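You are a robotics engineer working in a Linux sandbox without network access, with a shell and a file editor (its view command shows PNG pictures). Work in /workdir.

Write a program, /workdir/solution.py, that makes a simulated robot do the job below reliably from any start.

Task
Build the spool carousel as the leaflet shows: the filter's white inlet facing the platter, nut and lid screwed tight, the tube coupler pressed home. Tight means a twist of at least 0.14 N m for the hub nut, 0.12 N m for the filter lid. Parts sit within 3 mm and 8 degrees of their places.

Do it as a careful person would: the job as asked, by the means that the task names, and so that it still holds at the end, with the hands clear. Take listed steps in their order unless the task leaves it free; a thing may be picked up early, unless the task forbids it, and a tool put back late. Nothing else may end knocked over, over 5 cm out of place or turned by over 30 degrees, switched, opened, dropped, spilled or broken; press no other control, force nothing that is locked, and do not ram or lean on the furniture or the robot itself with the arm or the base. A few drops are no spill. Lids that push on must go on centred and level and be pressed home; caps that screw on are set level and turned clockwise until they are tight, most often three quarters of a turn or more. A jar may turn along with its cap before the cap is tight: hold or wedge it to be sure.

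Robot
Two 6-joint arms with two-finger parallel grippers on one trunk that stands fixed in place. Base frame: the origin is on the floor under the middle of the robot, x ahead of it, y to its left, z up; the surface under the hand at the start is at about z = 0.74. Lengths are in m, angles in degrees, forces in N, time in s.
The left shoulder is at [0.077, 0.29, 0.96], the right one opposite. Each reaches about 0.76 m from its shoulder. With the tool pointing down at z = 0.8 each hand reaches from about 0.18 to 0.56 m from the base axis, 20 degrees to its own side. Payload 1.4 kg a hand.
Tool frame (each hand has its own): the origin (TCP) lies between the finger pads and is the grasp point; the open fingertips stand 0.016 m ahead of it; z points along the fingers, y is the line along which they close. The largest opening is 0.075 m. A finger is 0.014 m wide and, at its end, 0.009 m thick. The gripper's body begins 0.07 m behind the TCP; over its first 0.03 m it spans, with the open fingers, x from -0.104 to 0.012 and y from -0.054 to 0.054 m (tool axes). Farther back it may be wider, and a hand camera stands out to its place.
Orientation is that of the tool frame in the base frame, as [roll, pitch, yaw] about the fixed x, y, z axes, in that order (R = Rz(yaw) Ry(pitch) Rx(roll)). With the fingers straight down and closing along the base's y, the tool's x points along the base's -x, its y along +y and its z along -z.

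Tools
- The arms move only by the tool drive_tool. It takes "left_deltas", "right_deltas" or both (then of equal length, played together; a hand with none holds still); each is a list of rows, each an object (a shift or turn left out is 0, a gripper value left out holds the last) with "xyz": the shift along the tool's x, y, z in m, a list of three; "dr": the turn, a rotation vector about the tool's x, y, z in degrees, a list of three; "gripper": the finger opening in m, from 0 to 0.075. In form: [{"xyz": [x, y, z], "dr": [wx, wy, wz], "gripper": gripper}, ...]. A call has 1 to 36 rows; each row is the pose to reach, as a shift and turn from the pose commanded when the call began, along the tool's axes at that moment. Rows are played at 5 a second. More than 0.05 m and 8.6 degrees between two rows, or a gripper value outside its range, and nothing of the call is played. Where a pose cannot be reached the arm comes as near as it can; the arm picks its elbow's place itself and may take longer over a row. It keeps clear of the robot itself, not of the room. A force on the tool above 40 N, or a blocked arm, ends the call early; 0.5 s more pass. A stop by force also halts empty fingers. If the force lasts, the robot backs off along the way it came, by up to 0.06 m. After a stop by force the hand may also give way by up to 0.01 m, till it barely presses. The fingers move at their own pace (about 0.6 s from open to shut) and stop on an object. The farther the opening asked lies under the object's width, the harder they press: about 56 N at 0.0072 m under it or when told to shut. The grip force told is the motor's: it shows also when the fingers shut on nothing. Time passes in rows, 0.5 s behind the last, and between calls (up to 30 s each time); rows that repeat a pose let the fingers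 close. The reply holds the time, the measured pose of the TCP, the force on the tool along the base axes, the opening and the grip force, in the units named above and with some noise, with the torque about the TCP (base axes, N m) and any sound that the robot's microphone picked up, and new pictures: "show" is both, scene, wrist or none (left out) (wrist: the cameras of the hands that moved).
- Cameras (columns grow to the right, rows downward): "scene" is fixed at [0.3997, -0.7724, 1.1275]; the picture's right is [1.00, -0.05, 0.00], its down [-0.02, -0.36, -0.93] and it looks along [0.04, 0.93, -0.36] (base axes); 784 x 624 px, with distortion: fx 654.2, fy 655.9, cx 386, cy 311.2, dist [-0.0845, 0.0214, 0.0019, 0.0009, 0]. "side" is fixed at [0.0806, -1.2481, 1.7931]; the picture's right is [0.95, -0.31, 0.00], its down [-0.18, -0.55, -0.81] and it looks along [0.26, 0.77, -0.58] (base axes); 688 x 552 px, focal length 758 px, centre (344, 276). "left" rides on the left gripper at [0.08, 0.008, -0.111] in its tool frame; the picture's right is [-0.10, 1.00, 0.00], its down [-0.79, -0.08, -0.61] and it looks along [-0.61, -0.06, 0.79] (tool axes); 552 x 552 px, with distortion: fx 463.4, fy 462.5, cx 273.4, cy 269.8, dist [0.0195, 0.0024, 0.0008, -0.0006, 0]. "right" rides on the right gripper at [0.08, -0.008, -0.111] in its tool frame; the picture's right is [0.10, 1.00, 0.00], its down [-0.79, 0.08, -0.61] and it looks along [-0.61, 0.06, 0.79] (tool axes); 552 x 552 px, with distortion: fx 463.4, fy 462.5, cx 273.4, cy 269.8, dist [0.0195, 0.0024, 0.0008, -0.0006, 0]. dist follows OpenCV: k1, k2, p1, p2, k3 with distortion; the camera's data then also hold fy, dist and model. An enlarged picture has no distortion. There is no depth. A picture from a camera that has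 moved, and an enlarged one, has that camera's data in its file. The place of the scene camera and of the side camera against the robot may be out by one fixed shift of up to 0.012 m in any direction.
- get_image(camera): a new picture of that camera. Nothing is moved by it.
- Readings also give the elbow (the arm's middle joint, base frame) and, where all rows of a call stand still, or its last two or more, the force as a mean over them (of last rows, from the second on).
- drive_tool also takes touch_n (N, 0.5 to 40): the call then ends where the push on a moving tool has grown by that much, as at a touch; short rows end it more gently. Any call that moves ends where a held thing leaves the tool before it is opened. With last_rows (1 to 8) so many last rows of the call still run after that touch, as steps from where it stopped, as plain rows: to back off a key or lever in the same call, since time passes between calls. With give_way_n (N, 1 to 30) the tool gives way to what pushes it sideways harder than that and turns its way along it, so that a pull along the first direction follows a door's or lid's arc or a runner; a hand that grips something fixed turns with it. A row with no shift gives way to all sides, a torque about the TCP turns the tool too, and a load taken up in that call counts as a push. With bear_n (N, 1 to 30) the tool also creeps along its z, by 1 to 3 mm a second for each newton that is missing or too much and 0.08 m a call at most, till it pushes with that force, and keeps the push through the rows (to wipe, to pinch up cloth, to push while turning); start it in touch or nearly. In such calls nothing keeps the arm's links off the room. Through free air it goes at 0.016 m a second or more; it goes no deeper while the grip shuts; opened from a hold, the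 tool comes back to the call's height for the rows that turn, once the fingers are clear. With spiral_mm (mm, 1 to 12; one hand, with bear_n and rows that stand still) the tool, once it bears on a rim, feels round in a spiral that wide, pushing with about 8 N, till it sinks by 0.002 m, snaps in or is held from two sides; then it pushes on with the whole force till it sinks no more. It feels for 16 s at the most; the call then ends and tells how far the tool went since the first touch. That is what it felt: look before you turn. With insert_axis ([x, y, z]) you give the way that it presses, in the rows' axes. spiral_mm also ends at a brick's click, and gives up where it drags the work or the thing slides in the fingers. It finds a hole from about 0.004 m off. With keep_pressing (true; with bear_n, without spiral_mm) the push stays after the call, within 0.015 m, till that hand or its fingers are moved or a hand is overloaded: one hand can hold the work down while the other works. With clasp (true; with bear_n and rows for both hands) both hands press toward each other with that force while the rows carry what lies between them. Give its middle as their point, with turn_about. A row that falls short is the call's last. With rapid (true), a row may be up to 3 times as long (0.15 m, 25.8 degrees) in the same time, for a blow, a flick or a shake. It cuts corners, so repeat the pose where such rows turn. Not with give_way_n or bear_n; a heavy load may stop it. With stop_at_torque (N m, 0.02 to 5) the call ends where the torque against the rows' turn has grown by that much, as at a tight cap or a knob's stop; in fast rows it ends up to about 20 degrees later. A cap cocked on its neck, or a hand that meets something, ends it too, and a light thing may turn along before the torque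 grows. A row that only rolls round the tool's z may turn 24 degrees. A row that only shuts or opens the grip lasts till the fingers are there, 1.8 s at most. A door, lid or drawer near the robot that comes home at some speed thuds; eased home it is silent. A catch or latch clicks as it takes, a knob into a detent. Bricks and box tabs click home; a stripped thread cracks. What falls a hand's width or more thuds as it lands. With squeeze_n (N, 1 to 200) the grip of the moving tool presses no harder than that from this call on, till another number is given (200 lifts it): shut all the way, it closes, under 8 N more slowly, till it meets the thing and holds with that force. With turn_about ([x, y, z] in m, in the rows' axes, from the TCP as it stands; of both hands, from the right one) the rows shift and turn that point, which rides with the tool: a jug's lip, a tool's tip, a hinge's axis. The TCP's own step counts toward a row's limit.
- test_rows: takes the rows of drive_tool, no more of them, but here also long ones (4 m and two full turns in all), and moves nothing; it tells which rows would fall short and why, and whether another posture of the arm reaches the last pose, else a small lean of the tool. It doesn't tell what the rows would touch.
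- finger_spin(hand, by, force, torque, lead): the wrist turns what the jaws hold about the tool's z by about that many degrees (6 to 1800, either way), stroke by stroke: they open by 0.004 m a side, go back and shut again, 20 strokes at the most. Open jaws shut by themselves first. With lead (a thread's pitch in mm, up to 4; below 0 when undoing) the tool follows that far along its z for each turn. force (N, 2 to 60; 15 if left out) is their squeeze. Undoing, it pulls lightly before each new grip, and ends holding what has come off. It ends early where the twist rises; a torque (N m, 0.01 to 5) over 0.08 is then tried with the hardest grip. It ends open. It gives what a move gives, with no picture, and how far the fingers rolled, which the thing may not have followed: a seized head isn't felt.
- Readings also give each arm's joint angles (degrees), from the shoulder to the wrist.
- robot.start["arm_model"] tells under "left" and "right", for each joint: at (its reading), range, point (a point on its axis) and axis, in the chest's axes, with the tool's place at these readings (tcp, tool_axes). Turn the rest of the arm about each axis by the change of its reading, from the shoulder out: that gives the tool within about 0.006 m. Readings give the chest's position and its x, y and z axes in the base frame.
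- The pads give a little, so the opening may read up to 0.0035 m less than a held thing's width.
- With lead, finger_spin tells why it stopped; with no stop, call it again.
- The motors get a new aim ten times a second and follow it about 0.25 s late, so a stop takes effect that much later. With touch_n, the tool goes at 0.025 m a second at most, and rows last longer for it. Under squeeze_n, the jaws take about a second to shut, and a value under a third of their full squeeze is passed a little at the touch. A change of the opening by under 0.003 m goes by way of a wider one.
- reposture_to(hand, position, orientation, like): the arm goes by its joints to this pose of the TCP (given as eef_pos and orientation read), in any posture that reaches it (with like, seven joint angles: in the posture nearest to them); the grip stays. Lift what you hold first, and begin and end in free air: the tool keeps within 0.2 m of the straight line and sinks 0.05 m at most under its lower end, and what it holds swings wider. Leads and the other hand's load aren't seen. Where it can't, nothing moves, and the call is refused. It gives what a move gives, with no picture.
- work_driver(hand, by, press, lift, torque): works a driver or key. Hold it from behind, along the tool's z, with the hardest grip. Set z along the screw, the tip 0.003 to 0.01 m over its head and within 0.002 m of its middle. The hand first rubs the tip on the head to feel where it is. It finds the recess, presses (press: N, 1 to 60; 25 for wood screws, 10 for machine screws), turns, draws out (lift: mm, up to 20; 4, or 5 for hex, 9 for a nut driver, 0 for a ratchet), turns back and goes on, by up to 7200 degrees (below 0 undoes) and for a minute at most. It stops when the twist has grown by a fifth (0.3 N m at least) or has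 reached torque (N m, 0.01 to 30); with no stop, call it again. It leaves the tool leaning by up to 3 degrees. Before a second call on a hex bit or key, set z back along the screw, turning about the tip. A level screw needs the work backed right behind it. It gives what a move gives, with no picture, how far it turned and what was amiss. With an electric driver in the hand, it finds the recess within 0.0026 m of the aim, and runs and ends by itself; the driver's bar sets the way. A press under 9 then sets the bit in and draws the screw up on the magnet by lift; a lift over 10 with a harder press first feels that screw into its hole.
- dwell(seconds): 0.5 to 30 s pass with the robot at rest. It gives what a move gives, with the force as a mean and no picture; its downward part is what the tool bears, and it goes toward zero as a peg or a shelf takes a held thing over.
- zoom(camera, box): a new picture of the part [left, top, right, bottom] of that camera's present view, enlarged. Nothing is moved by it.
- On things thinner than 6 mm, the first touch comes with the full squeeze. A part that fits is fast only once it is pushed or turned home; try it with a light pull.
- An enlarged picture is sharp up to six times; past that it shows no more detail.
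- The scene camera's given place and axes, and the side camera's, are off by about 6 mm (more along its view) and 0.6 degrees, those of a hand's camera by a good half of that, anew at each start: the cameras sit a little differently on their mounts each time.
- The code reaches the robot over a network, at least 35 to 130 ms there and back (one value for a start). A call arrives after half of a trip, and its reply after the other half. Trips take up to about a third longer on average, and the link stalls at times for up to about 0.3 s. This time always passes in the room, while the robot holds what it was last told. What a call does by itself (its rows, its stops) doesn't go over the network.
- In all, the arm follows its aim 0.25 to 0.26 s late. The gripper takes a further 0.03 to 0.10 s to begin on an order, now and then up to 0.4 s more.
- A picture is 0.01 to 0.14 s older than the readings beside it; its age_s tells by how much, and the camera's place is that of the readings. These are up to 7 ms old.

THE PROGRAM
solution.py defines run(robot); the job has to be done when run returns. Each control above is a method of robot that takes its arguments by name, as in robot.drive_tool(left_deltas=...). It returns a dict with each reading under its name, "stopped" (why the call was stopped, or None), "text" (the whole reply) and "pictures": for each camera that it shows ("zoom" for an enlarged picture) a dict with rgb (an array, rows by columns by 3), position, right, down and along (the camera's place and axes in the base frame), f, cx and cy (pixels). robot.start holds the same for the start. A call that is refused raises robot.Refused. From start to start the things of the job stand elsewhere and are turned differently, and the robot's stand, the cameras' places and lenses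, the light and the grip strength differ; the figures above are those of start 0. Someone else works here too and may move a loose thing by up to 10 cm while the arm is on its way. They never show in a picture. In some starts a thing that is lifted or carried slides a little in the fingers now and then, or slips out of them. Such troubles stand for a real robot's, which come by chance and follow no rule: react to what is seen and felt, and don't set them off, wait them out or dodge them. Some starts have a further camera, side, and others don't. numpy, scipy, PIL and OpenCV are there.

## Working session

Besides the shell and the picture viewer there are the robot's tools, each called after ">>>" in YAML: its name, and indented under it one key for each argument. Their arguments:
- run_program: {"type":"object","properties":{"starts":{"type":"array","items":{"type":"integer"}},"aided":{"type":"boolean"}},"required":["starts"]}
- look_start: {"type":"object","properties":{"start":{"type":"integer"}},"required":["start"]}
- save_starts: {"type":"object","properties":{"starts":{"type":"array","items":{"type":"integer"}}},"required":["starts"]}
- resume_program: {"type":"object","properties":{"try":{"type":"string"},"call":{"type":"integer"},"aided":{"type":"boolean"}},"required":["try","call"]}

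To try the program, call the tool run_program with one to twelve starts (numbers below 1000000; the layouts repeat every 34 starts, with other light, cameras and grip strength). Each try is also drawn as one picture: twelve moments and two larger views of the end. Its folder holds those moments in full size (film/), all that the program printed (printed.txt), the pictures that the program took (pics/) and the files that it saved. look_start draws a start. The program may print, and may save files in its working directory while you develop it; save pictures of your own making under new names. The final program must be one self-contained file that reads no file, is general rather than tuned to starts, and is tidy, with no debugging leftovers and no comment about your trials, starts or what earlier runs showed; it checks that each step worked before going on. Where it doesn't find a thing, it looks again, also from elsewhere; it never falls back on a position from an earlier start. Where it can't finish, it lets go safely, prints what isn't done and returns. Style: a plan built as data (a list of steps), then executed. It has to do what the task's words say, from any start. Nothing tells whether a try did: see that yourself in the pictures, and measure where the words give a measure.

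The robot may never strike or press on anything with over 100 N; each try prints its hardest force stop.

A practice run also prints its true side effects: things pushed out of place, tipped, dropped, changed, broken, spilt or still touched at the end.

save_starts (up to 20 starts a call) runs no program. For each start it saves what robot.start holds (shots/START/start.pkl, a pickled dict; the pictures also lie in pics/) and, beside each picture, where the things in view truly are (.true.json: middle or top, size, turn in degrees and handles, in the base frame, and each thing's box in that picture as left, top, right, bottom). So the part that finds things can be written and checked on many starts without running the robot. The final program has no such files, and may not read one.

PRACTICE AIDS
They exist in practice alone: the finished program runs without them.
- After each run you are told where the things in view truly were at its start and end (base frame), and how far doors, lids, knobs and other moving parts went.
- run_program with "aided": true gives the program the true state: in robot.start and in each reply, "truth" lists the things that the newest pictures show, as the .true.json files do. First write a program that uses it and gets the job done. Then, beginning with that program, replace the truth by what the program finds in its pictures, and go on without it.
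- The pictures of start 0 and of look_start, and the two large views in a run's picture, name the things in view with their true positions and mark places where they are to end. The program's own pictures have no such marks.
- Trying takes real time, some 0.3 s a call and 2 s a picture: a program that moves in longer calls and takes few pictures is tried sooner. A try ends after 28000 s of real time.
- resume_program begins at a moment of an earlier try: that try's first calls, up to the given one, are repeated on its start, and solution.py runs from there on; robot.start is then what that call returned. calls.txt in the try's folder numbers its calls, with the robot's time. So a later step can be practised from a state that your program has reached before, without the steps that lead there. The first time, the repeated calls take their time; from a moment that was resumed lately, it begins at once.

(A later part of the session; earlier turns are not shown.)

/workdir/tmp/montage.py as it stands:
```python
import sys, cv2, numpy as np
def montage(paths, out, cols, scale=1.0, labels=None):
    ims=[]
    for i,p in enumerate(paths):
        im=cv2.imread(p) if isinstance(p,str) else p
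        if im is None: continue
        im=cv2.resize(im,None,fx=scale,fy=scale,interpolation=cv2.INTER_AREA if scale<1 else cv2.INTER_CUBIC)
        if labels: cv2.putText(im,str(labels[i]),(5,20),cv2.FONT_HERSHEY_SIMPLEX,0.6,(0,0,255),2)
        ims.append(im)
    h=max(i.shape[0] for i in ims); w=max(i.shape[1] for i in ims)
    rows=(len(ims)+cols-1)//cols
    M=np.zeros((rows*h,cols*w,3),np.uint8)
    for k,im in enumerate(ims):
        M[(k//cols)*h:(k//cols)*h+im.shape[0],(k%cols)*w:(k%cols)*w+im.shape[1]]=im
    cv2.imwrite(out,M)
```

```bash
mkdir -p /workdir/dev; cd /workdir/dev; cat > kin.py <<'E'
import numpy as np
from scipy.spatial.transform import Rotation as Rot
SIDE={'left':1.0,'right':-1.0}
LIM=np.radians([[-148,173],[-88,118],[2,175],[-88,88],[2,178],[-118,118]])
def rot(v): return Rot.from_rotvec(np.asarray(v,float)).as_matrix()
def rv(R): return Rot.from_matrix(R).as_rotvec()
def pose(R=None,p=(0,0,0)):
    T=np.eye(4)
    if R is not None: T[:3,:3]=R
    T[:3,3]=p
    return T
def inv(T): return pose(T[:3,:3].T,-T[:3,:3].T@T[:3,3])
def chain(h):
    s=SIDE[h]
    P=np.array([[.06,.3*s,.9191],[.08,.3*s,.96],[.08,.3*s,1.224],[.02,.3*s,1.469],[-.0195,.3*s,1.543],[.02,.2647*s,1.543]])
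    A=np.array([[0,0,-s],[0,1,0],[0,1,0],[0,1,0],[-s,0,0],[0,1,0.]])
    M=pose(np.array([[1,0,0],[0,0,-s],[0,s,0.]]),[.064,.1337*s,1.543])
    return P,A,M
def fk(h,q,full=False):
    P,A,M=chain(h);T=np.eye(4);ps=[];ax=[]
    for p,a,x in zip(P,A,q):
        ps.append(T[:3,:3]@p+T[:3,3]);ax.append(T[:3,:3]@a)
        R=rot(a*x);T=T@pose(R,p-R@p)
    T=T@M
    return (T,np.array(ps),np.array(ax)) if full else T
def ik(h,T):
    s=SIDE[h];R=T[:3,:3]
    W=T[:3,3]-R@[.044,0,.1663]-[.06,.3*s,.96]
    az=np.arctan2(W[1],W[0]);R1=rot([0,0,-az])@R
    z=R1[:,2]
    q5=np.arccos(np.clip(-s*z[1],-1,1));phi=np.arctan2(z[0],z[2])
    u=np.hypot(W[0],W[1])-.02-.074*np.sin(phi);w=W[2]-.074*np.cos(phi)
    L1,L2,b=.264,np.hypot(.06,.245),np.arctan2(.06,.245)
    c=(u*u+w*w-L1*L1-L2*L2)/(2*L1*L2)
    if abs(c)>1: return None
    e=np.arccos(c);q2=np.arctan2(u,w)-np.arctan2(L2*np.sin(e),L1+L2*np.cos(e));q3=e+b
    q4=(phi-q2-q3+np.pi)%(2*np.pi)-np.pi
    x=rot([s*q5,0,0])@rot([0,-phi,0])@R1[:,0]
    return np.array([-s*az,q2,q3,q4,q5,np.arctan2(-x[2],x[0])])
def read_pose(r,h): return pose(Rot.from_euler('xyz',r[h+'_orientation'],degrees=True).as_matrix(),r[h+'_eef_pos'])
def read_q(r,h): return np.radians(r[h+'_joint angles'])[[0,1,3,4,5,6]]
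DOWN=np.diag([-1.,1,-1])
def tool(p,yaw=0,pitch=0,roll=0):
    return pose(rot([0,0,np.radians(yaw)])@rot([0,-np.radians(pitch),0])@rot([np.radians(roll),0,0])@DOWN,p)
if __name__=='__main__':
    import pickle
    np.set_printoptions(precision=4,suppress=True,linewidth=150)
    for i in (0,2,8):
        s=pickle.load(open(f'../shots/{i}/start.pkl','rb'))
        for h in SIDE:
            T=read_pose(s,h);print(np.degrees(ik(h,T)),np.degrees(read_q(s,h)),(inv(T)@fk(h,read_q(s,h)))[:3,3])
E
python3 kin.py
cat > /workdir/solution.py <<'E'
import sys,os,time,pickle
sys.path.insert(0,'/workdir/dev')
import numpy as np
from kin import *
np.set_printoptions(precision=2,suppress=True,linewidth=170)
def run(robot):
    print(os.getcwd(), os.cpu_count())
    log=[]
    cmd={}
    def call(name,**kw):
        t=time.time()
        r=getattr(robot,name)(**kw)
        log.append((name,kw,{k:v for k,v in r.items() if k!='pictures'},{h:c.copy() for h,c in cmd.items()},time.time()-t))
        return r
    def repost(h,T):
        cmd[h]=T.copy()
        return call('reposture_to',hand=h,position=T[:3,3].tolist(),orientation=Rot.from_matrix(T[:3,:3]).as_euler('xyz',degrees=True).tolist())
    def path(h,Ts,**kw):
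        rows=[]
        for T in Ts:
            D=inv(cmd[h])@T
            rows.append({'xyz':D[:3,3].tolist(),'dr':np.degrees(rv(D[:3,:3])).tolist()})
        cmd[h]=Ts[-1].copy()
        return call('drive_tool',**{h+'_deltas':rows},**kw)
    def move(h,T,hold=0,**kw):
        C=cmd[h];d=T[:3,3]-C[:3,3];w=rv(T[:3,:3]@C[:3,:3].T)
        n=int(max(np.linalg.norm(d)/.04,np.degrees(np.linalg.norm(w))/8))+1
        return path(h,[pose(rot(w*k/n)@C[:3,:3],C[:3,3]+d*k/n) for k in range(1,n+1)]+[T]*hold,**kw)
    def show(tag,h,r):
        T=read_pose(r,h);C=cmd[h]
        print(tag,'t',r['t'],'dp',(T[:3,3]-C[:3,3])*1e3,'dr',np.degrees(rv(T[:3,:3]@C[:3,:3].T)),'dq',np.degrees(ik(h,T)-ik(h,C)),'F',r[h+'_wrist_force'],r[h+'_torque'],'%.2f'%log[-1][-1],r['stopped'])
    h='right';r=repost(h,tool([.3,-.3,.93]));print(r['text']);show('rep',h,r)
    h='left';T0=tool([.37,.06,.86],-25,0);r=repost(h,T0);show('rep',h,r)
    r=call('dwell',seconds=1);show('dwell',h,r)
    r=call('dwell',seconds=3);show('dwell',h,r)
    for ax in range(3):
        for x in [1,2,3,4,6,8,12,10,8,6,4,2,0,-4,-8,0]:
            T=T0.copy();T[ax,3]+=x*1e-3
            r=move(h,T);show(f'ax{ax} {x}',h,r)
    # views of the base
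    for h in ('left','right'):
        s=SIDE[h]
        if h=='right':
            move('left',tool([.3,.35,.93]))
        for p,yaw,pitch,roll in [([.37,.03,.93],-25,0,0),([.37,.03,.88],-25,10,0),([.37,.06,.84],-25,0,0),([.37,.06,.84],-25,20,0),([.37,.03,.88],-60,0,0),([.37,.03,.88],-90,0,0),([.37,.03,.88],10,0,0),([.37,.03,.88],50,0,0),([.37,.03,.88],-25,0,15),([.37,.03,.88],-25,0,-15),([.45,.0,.88],-25,25,0),([.3,.06,.92],-25,5,0),([.37,.03,.88],-25,10,0)]:
            T=tool(p,yaw*s,pitch,roll);q=ik(h,T)
            if q is None or (q<LIM[:,0]).any() or (q>LIM[:,1]).any(): print('skip',p,yaw);continue
            r=move(h,T,hold=1,show='wrist');show('view',h,r)
    pickle.dump(log,open('log.pkl','wb'))
E
```

```text
[29.0209 12.047  95.2124 72.4988 89.5624 28.9218] [29.  12.1 95.2 72.5 89.5 28.9] [-0.     -0.0001  0.0002]
[29.5836 13.5558 80.5869 85.5638 89.4767 29.2849] [29.6 13.5 80.6 85.6 89.5 29.3] [ 0.0002 -0.0001 -0.0002]
[28.2152 10.7158 96.4831 72.4779 89.6056 28.0159] [28.2 10.7 96.5 72.5 89.6 28. ] [ 0.0001  0.0001 -0.    ]
[-28.137    6.0051  94.7815  79.1568  90.5355 -27.8381] [-28.1   6.   94.7  79.2  90.6 -27.9] [-0.0001 -0.0001 -0.0004]
[ 9.0387  4.6196 88.9456 86.53   90.5924  9.1392] [ 9.   4.6 89.  86.5 90.6  9.1] [0.     0.0002 0.0001]
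[-22.7955   6.141   92.9237  80.8894  90.6308 -22.5968] [-22.9   6.1  92.9  80.9  90.6 -22.6] [ 0.0002 -0.0004 -0.0003]
```

>>> run_program:
  starts: [0]

```text
start 0: the program ran to its end; ended at 96 s after 77 calls; force stops 0; side effects: none; picture: runs/005_start0/film.png
truly, at the start (base frame, m): carousel base middle [0.362, 0.027, 0.773], turned -102.0 degrees; ball cage middle [0.361, 0.257, 0.749], turned 53.0 degrees; steel ball middle [0.437, -0.074, 0.749], turned 51.0 degrees; steel ball middle [0.62, 0.096, 0.749], turned 14.0 degrees; steel ball middle [0.427, -0.2, 0.749], turned 163.0 degrees; steel ball middle [0.508, -0.128, 0.749], turned 3.0 degrees; steel ball middle [0.46, -0.238, 0.749], turned 173.0 degrees; steel ball middle [0.452, -0.148, 0.749], turned 20.0 degrees; spool platter middle [0.613, 0.307, 0.753], turned 22.0 degrees; ball bearing middle [0.566, 0.155, 0.759], turned -90.0 degrees; hub adapter middle [0.357, -0.157, 0.751], turned -115.0 degrees; brass washer middle [0.566, 0.1, 0.757], turned -90.0 degrees; filter post middle [0.566, 0.04, 0.786], turned -90.0 degrees; filter housing middle [0.262, -0.157, 0.759], turned -51.0 degrees; felt wiper middle [0.607, -0.2, 0.749], turned -146.0 degrees; hub nut middle [0.344, -0.291, 0.746], turned -155.0 degrees
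truly, at the end (base frame, m): carousel base middle [0.362, 0.027, 0.773], turned -102.0 degrees; ball cage middle [0.361, 0.257, 0.749], turned 53.0 degrees; steel ball middle [0.437, -0.074, 0.749], turned 51.0 degrees; steel ball middle [0.62, 0.096, 0.749], turned 14.0 degrees; steel ball middle [0.427, -0.2, 0.749], turned 163.0 degrees; steel ball middle [0.508, -0.128, 0.749], turned 3.0 degrees; steel ball middle [0.46, -0.238, 0.749], turned 173.0 degrees; steel ball middle [0.452, -0.148, 0.749], turned 20.0 degrees; spool platter middle [0.613, 0.307, 0.753], turned 22.0 degrees; ball bearing middle [0.566, 0.155, 0.759], turned -90.0 degrees; hub adapter middle [0.357, -0.157, 0.751], turned -115.0 degrees; brass washer middle [0.566, 0.1, 0.757], turned -90.0 degrees; filter post middle [0.566, 0.04, 0.786], turned -90.0 degrees; filter housing middle [0.262, -0.157, 0.759], turned -51.0 degrees; felt wiper middle [0.607, -0.2, 0.749], turned -146.0 degrees; hub nut middle [0.344, -0.291, 0.746], turned -155.0 degrees
6 -1.2 -4.4] dr [ 0.52  0.61 -0.5 ] dq [ 0.22  1.13 -0.78  0.45  0.07 -0.28] F [4.1, -3.6, 0.2] [0.06, 0.02, -0.04] 2.32 None
view t 64.4 dp [-1.4  1.8  2.8] dr [-0.59  0.16  0.7 ] dq [-0.3  -1.01  1.06 -0.25 -0.56  0.36] F [-5.0, 4.7, -1.0] [-0.05, 0.02, 0.03] 2.76 None
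view t 66.1 dp [-1.   0.4 -4.4] dr [0.75 0.43 0.3 ] dq [ 0.14  0.63 -0.03  0.06  0.4   0.44] F [3.8, -3.7, 0.9] [0.09, 0.04, 0.01] 2.13 None
view t 67.8 dp [-0.8  2.7 -5.3] dr [ 0.38  0.81 -0.3 ] dq [-0.29  0.51  0.16  0.16 -0.43 -0.46] F [4.5, -4.4, 0.3] [-0.01, 0.06, -0.07] 1.99 None
view t 69.6 dp [ 4.6 -0.6 -3.9] dr [-0.08 -0.4  -0.19] dq [-0.31  0.65 -0.03 -0.98  0.18 -0.52] F [4.6, -2.3, 0.9] [0.03, -0.1, -0.04] 2.29 None
view t 71.1 dp [-2.4  0.3  0.6] dr [-0.14  0.4  -0.15] dq [ 0.04 -0.28  0.32  0.17 -0.38 -0.05] F [-3.4, 1.4, 0.1] [0.02, 0.07, -0.04] 2.08 None
skip [0.37, 0.03, 0.93] -25
view t 76.2 dp [-1.3  0.9  4.5] dr [0.53 0.03 0.19] dq [ 0.05 -0.61  0.03  0.21 -0.4  -0.07] F [-3.8, -5.3, -0.4] [0.06, 0.04, 0.01] 3.21 None
view t 77.5 dp [ 3.5 -3.1  5.9] dr [ 0.03 -0.54  0.3 ] dq [-0.38 -0.64 -0.17  0.42  0.37 -0.68] F [-3.4, -4.3, -1.0] [-0.02, -0.05, 0.05] 2.10 None
view t 78.9 dp [-0.1 -1.5 -5.2] dr [-0.34  0.95  0.33] dq [-0.31  0.87 -0.41  0.34 -0.68 -0.46] F [4.4, 3.7, 0.0] [-0.01, 0.06, 0.03] 2.05 None
view t 80.9 dp [-1.7  0.   4.6] dr [ 0.37 -0.56 -0.3 ] dq [ 0.18 -1.57  1.81 -0.89  0.17  0.48] F [-2.8, -3.6, -0.8] [-0.02, 0.0, 0.01] 2.35 None
view t 82.6 dp [ 0.9 -2.5 -6. ] dr [-0.9   0.51 -0.7 ] dq [-0.26  1.2  -0.7   0.51  0.18  0.45] F [5.5, 6.2, 0.6] [-0.05, 0.03, -0.04] 2.38 None
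view t 86.0 dp [-1.4  0.6 -6. ] dr [-0.52  0.49  0.7 ] dq [ 0.23  1.01 -0.4   0.11  0.06 -0.48] F [4.6, 5.2, 0.1] [-0.07, 0.01, 0.06] 2.98 None
view t 88.1 dp [-1.6  0.2 -6. ] dr [-0.71  0.84  0.7 ] dq [ 0.15  1.3  -0.86  0.66 -0.01 -0.55] F [4.3, 4.0, 0.2] [-0.04, 0.06, 0.05] 2.44 None
view t 90.9 dp [-0.4 -0.6  3.7] dr [-0.15 -0.62 -0.4 ] dq [ 0.12 -0.95  0.73 -0.28  0.56  0.5 ] F [-6.5, -4.7, -0.9] [-0.05, -0.04, -0.06] 2.76 None
skip [0.37, 0.03, 0.88] -25
view t 92.5 dp [-1.8  2.4 -5.8] dr [-0.09  0.84  0.32] dq [ 0.19  0.97 -0.46  0.21 -0.47  0.06] F [4.1, 4.1, -0.1] [0.05, 0.04, -0.03] 2.22 None
view t 94.4 dp [ 1.2 -4.4  1.8] dr [ 0.12 -0.72  0.38] dq [-0.23 -1.5   2.08 -1.13  0.46 -0.65] F [-3.9, -5.4, -1.5] [0.02, -0.07, 0.04] 2.09 None
view t 95.8 dp [0.3 2.  7.3] dr [ 0.79 -0.3  -0.19] dq [ 0.02 -0.64 -0.56  0.44 -0.29  0.26] F [0.7, 1.3, 1.2] [0.0, 0.02, -0.03] 2.09 None
```

```bash
cd /workdir; ls runs/005_start0; sed -n '1p;18,72p' runs/005_start0/printed.txt | sed 's/ None//; s/  */ /g' | cut -d'F' -f1,2 | awk '{print}' | cut -c1-150
```

```text
calls.txt
film
film.png
log.pkl
pics
printed.txt
solution.py
/workdir/runs/005_start0 2
right_elbow: [0.1002, -0.3019, 1.2235]
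chest position: [0.0002, -0.0001, 0.96]
chest axes: [[1.0, -0.0001, 0.0], [0.0001, 1.0, 0.0], [0.0, 0.0, 1.0]]
rep t 1.2 dp [2.9 1.5 0.3] dr [-0.1 0.3 0.1] dq [ 0.37 0.89 -0.97 0.39 0.1 0.27] F [3.1, 0.4, 1.0] [0.0, 0.09, -0.06] 0.93
rep t 2.4 dp [-3.5 2.7 1.9] dr [0.08 0.18 0.5 ] dq [-0.08 -0.96 1.21 -0.06 -0.04 0.42] F [-5.7, 3.9, -1.6] [0.03, 0.02, 0.03] 0.95
dwell t 4.0 dp [-2.2 1.5 2.3] dr [-0.09 0.04 0.4 ] dq [-0.06 -0.79 0.8 -0.03 -0.1 0.34] F [-3.0, 3.4, -1.4] [0.0, 0.02, 0.0] 1.09
dwell t 7.6 dp [-2.1 1.3 2.3] dr [-0.09 0.04 0.4 ] dq [-0.05 -0.74 0.72 0. -0.1 0.35] F [-3.1, 2.8, 1.1] [-0.02, 0.01, 0.01] 2.52
ax0 1 t 8.4 dp [-3.1 1.3 2.4] dr [-0.13 -0.05 0.3 ] dq [ 0.05 -1.04 1.17 -0.25 -0.08 0.35] F [-2.6, 1.7, -0.7] [0.01, 0.02, 0.03] 1.36
ax0 2 t 9.2 dp [-2.7 0.4 2.7] dr [-0.27 -0.1 0.3 ] dq [ 0.08 -0.98 0.99 -0.25 -0.16 0.38] F [-4.4, 3.1, -0.8] [-0.04, 0.01, 0.06] 0.69
ax0 3 t 10.2 dp [-2.2 -0.6 2.5] dr [-0.35 -0.28 0.3 ] dq [ 0.16 -0.93 0.93 -0.43 -0.11 0.46] F [-4.4, 3.5, -0.1] [-0.12, 0.02, -0.02] 0.75
ax0 4 t 11.0 dp [-2.7 0. 2.7] dr [-0.35 -0.28 0.2 ] dq [ 0.15 -1.12 1.2 -0.51 -0.12 0.34] F [-3.9, 2.8, -0.2] [-0.01, 0.0, -0.01] 0.57
ax0 6 t 11.9 dp [-2.5 0.1 2.7] dr [-0.39 -0.37 0.1 ] dq [ 0.13 -1.2 1.33 -0.65 -0.1 0.23] F [-7.3, 4.7, -1.6] [-0.01, -0.02, 0.03] 0.60
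ax0 8 t 12.7 dp [-3.4 -0.7 1.5] dr [-0.39 -0.37 0.1 ] dq [ 0.29 -1.2 1.61 -0.94 -0.1 0.39] F [-5.1, 2.2, -1.4] [-0.03, 0.0, 0.01] 0.60
ax0 12 t 13.5 dp [-3.5 -1. 1.6] dr [-0.39 -0.37 -0. ] dq [ 0.33 -1.19 1.59 -0.93 -0.1 0.33] F [-7.7, 4.8, -0.8] [-0.03, 0.0, 0.05] 1.21
ax0 10 t 14.3 dp [-1.9 -1.3 1.9] dr [-0.27 -0.1 -0. ] dq [ 0.22 -0.54 0.45 -0.14 -0.16 0.22] F [-2.9, 2.4, -0.6] [0.01, 0.01, -0.07] 0.64
ax0 8 t 15.1 dp [ 0.1 -1.4 2.4] dr [-0.27 -0.1 -0.1 ] dq [ 0.09 -0.16 -0.33 0.25 -0.16 -0.01] F [0.0, -1.5, 0.1] [0.02, -0.01, -0.05] 0.57
ax0 6 t 15.9 dp [ 1.5 -1.5 1.6] dr [-0.22 -0.01 -0.1 ] dq [-0.01 0.28 -0.87 0.45 -0.18 -0.11] F [2.4, -0.9, 0.5] [-0.02, 0.0, -0.01] 0.57
ax0 4 t 16.7 dp [ 0.8 0.2 -1. ] dr [ 0.08 0.4 -0.2 ] dq [-0.13 0.58 -0.69 0.48 -0.17 -0.33] F [3.2, -1.7, -0.2] [-0.02, 0.06, -0.02] 0.60
ax0 2 t 17.6 dp [ 0.5 1.1 -2.9] dr [ 0.34 0.72 -0.2 ] dq [-0.19 0.93 -0.77 0.62 -0.15 -0.39] F [3.5, -1.7, 0.0] [0.0, 0.05, -0.05] 0.70
ax0 0 t 18.4 dp [ 0.1 2.6 -4.6] dr [ 0.42 0.91 -0.1 ] dq [-0.35 0.95 -0.35 0.38 -0.19 -0.45] F [3.0, -2.3, 0.4] [0.04, 0.08, -0.04] 0.68
ax0 -4 t 19.2 dp [ 0.3 2.3 -3.7] dr [ 0.38 0.82 -0.1 ] dq [-0.33 0.87 -0.43 0.45 -0.18 -0.43] F [5.7, -4.0, 0.6] [0.03, 0.03, -0.06] 1.36
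ax0 -8 t 20.1 dp [-0.2 1.4 -3.5] dr [ 0.38 0.82 -0.1 ] dq [-0.19 0.88 -0.49 0.49 -0.18 -0.3 ] F [3.9, -2.4, -0.1] [0.03, 0.04, -0.03] 0.64
ax0 0 t 20.9 dp [-3.1 0.2 0.8] dr [-0.01 0.22 0.1 ] dq [ 0.16 -0.48 0.66 -0.01 -0.14 0.26] F [-4.6, 3.0, -0.8] [-0.01, -0.05, 0.0] 0.62
ax1 1 t 21.7 dp [-2.7 -0.6 0.9] dr [-0.05 0.13 0.1 ] dq [ 0.22 -0.4 0.48 -0.01 -0.12 0.32] F [-3.2, 1.5, 0.0] [-0.05, -0.02, 0.0] 0.67
ax1 2 t 22.5 dp [-2.1 -1.1 0.7] dr [-0.05 0.13 0.1 ] dq [ 0.23 -0.21 0.2 0.08 -0.12 0.33] F [-1.9, -0.3, 1.0] [0.01, 0.01, 0.04] 0.63
ax1 3 t 23.3 dp [-2. -1.8 0.9] dr [-0.05 0.13 0.1 ] dq [ 0.29 -0.1 -0.02 0.2 -0.12 0.39] F [-1.8, 0.4, -0.3] [0.0, 0.02, 0.02] 0.60
ax1 4 t 24.2 dp [-1.1 -1.6 1. ] dr [-0.05 0.13 0.1 ] dq [ 0.2 0.03 -0.27 0.32 -0.12 0.3 ] F [0.0, 0.8, 0.1] [-0.02, 0.04, 0.02] 0.63
ax1 6 t 25.0 dp [-0.2 -2.3 0.7] dr [-0.05 0.13 0.1 ] dq [ 0.21 0.31 -0.67 0.44 -0.12 0.31] F [1.2, -2.4, -0.1] [-0.01, 0.08, 0.04] 1.26
ax1 8 t 25.8 dp [-1. -2.2 -0.9] dr [0.04 0.31 0.1 ] dq [ 0.25 0.44 -0.48 0.31 -0.16 0.35] F [3.6, -4.2, 0.5] [0.05, 0.06, 0.04] 0.64
ax1 12 t 26.6 dp [-0.8 -3.1 -2.9] dr [0.25 0.54 0.1 ] dq [ 0.35 1.03 -0.95 0.5 -0.11 0.45] F [3.9, -3.2, 0.0] [0.03, 0.06, 0.05] 0.79
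ax1 10 t 27.5 dp [-1.8 -0.8 -3.5] dr [0.34 0.73 0.1 ] dq [ 0.16 0.78 -0.34 0.35 -0.15 0.26] F [0.2, -0.7, -1.3] [-0.02, -0.02, 0.01] 0.68
ax1 8 t 28.3 dp [-2.1 0.7 -3.5] dr [ 0.34 0.73 -0. ] dq [ 0.03 0.53 0.08 0.18 -0.15 0.03] F [-0.5, 0.2, -0.7] [-0.02, 0.01, 0.0] 0.68
ax1 6 t 29.1 dp [-2.7 1.9 -3.4] dr [ 0.34 0.72 -0.1 ] dq [-0.04 0.25 0.53 0.01 -0.15 -0.14] F [-0.3, 0.5, -0.6] [0.01, -0.01, -0.04] 0.62
ax1 4 t 29.9 dp [-2.9 3.6 -3.4] dr [ 0.34 0.72 -0.1 ] dq [-0.21 -0.02 0.98 -0.18 -0.15 -0.31] F [-3.1, 2.4, -0.4] [-0.06, -0.01, -0.07] 0.74
ax1 2 t 30.7 dp [-0.8 2.4 -0.8] dr [-0.01 0.22 -0.1 ] dq [-0.24 -0.25 0.64 -0.22 -0.14 -0.34] F [-3.5, 2.6, -1.3] [-0.02, -0.05, -0.05] 1.34
ax1 0 t 31.5 dp [-0.8 2.2 0.4] dr [-0.09 0.04 -0.1 ] dq [-0.2 -0.49 0.74 -0.27 -0.1 -0.3 ] F [-6.7, 3.4, -1.5] [-0.03, -0.01, -0.01] 0.60
ax1 -4 t 32.4 dp [0.3 1.7 2. ] dr [-0.31 -0.19 -0.1 ] dq [-0.24 -0.64 0.57 -0.26 -0.14 -0.34] F [-5.3, 4.1, -0.1] [-0.02, -0.06, -0.01] 0.65
ax1 -8 t 33.2 dp [-0.2 2.4 1.7] dr [-0.27 -0.1 -0.1 ] dq [-0.28 -0.72 0.8 -0.31 -0.15 -0.38] F [-6.8, 6.0, -0.9] [-0.01, -0.01, -0.09] 0.61
ax1 0 t 34.1 dp [ 0.8 -2.9 0.5] dr [-0.22 -0.01 -0. ] dq [ 0.18 0.39 -0.79 0.27 -0.18 0.18] F [4.5, -5.9, 0.5] [0.02, 0.06, 0.07] 0.68
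ax2 1 t 34.9 dp [ 0.3 -1.4 -1.2] dr [-0.05 0.13 0.1 ] dq [ 0.07 0.4 -0.38 0.06 -0.12 0.17] F [0.3, -0.6, 0.9] [-0.04, -0.03, 0.05] 0.63
ax2 2 t 35.7 dp [ 0. -1.6 -2.1] dr [-0.05 0.13 0. ] dq [ 0.12 0.43 -0.22 -0.13 -0.12 0.12] F [-0.4, -0.4, -0.4] [-0.04, 0.01, -0.03] 0.64
ax2 3 t 36.5 dp [ 0. -1.2 -3. ] dr [-0.01 0.22 0.1 ] dq [ 0.06 0.52 -0.14 -0.2 -0.14 0.16] F [-0.8, 0.6, -1.0] [-0.03, -0.04, 0.06] 1.19
ax2 4 t 37.4 dp [-0.5 -1.3 -4.1] dr [0.04 0.31 0. ] dq [ 0.12 0.61 -0.02 -0.32 -0.16 0.12] F [0.1, 0.2, -1.4] [-0.01, -0.07, -0.02] 0.55
ax2 6 t 38.2 dp [-1.7 -0.1 -5.3] dr [0.3 0.63 0.1 ] dq [ 0.08 0.7 0.19 -0.2 -0.14 0.18] F [0.1, 0.1, -1.8] [-0.02, -0.04, 0.07] 0.60
ax2 8 t 39.0 dp [-3.4 0.6 -7. ] dr [ 0.56 0.95 -0. ] dq [ 0.16 0.79 0.49 -0.19 -0.12 0.15] F [-3.3, 2.4, -2.6] [-0.06, -0.02, -0.02] 0.63
ax2 12 t 39.8 dp [-3.1 0.6 -7.8] dr [ 0.6 1.05 -0. ] dq [ 0.13 0.98 0.39 -0.17 -0.14 0.12] F [-1.4, 1.2, -1.6] [-0.05, -0.02, 0.03] 0.65
ax2 10 t 40.6 dp [-2.9 0.1 -6. ] dr [ 0.56 0.95 -0. ] dq [ 0.17 0.89 0.09 0.11 -0.12 0.17] F [0.4, -0.9, -1.3] [-0.01, 0.05, -0.01] 0.59
ax2 8 t 41.4 dp [-2.7 0.4 -3.9] dr [ 0.56 0.95 -0. ] dq [ 0.12 0.78 -0.21 0.52 -0.12 0.12] F [-0.7, 1.5, -0.8] [-0.01, 0.04, 0.03] 0.71
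ax2 6 t 42.3 dp [-1.6 -0.3 -2. ] dr [0.34 0.73 0.1 ] dq [ 0.09 0.66 -0.5 0.62 -0.16 0.18] F [0.0, 0.2, -0.3] [-0.03, 0.07, 0.0] 1.16
ax2 4 t 43.1 dp [-0.5 -0.7 -0.4] dr [0.21 0.45 0.1 ] dq [ 0.06 0.53 -0.71 0.67 -0.1 0.16] F [0.2, -0.3, 1.3] [-0.03, 0.06, 0.04] 0.60
ax2 2 t 43.9 dp [ 0.6 -1.8 0.4] dr [-0.01 0.22 0.1 ] dq [ 0.08 0.52 -0.95 0.6 -0.14 0.18] F [-1.0, 0.2, -0.3] [-0.02, 0.02, 0.02] 0.70
ax2 0 t 44.7 dp [ 0.2 -1.4 1.5] dr [-0.01 0.22 0.1 ] dq [ 0.07 0.33 -0.87 0.72 -0.14 0.17] F [3.3, -2.1, 0.7] [0.0, 0.06, 0.02] 0.62
ax2 -4 t 45.5 dp [ 0. -2. 3.2] dr [-0.09 0.04 -0. ] dq [ 0.17 0.07 -0.86 0.78 -0.1 0.17] F [0.5, -1.6, 0.5] [0.02, 0.04, -0.05] 0.63
ax2 -8 t 46.4 dp [ 0.4 -2.5 4.9] dr [-0.27 -0.1 -0. ] dq [ 0.17 -0.13 -0.97 0.86 -0.16 0.17] F [-3.5, 2.2, 0.3] [0.02, 0.02, -0.02] 0.64
ax2 0 t 47.2 dp [-1.7 -1.1 -2.3] dr [0.04 0.31 0. ] dq [ 0.19 0.25 0.16 -0.14 -0.16 0.19] F [2.7, -1.6, -0.2] [-0.06, -0.02, 0.02] 0.54
```

```bash
cd /workdir/tmp; ls ../runs/005_start0/pics | grep png | tr '\n' ' '; python3 -c "
from montage import *
import glob
fs=sorted(glob.glob('../runs/005_start0/pics/0[5-9]*.png'))
montage(fs[:6]+fs[-3:],'a.png',3,1.0,[f[-14:] for f in fs[:6]+fs[-3:]])
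"
```

```text
000_left.png 000_right.png 000_scene.png 000_side.png 061_left.png 062_left.png 063_left.png 064_left.png 066_left.png 067_left.png 068_left.png 070_left.png 071_left.png 072_left.png 074_left.png 075_left.png 076_left.png 079_right.png 080_right.png 081_right.png 083_right.png 084_right.png 085_right.png 087_right.png 088_right.png 089_right.png 091_right.png 092_right.png 
```

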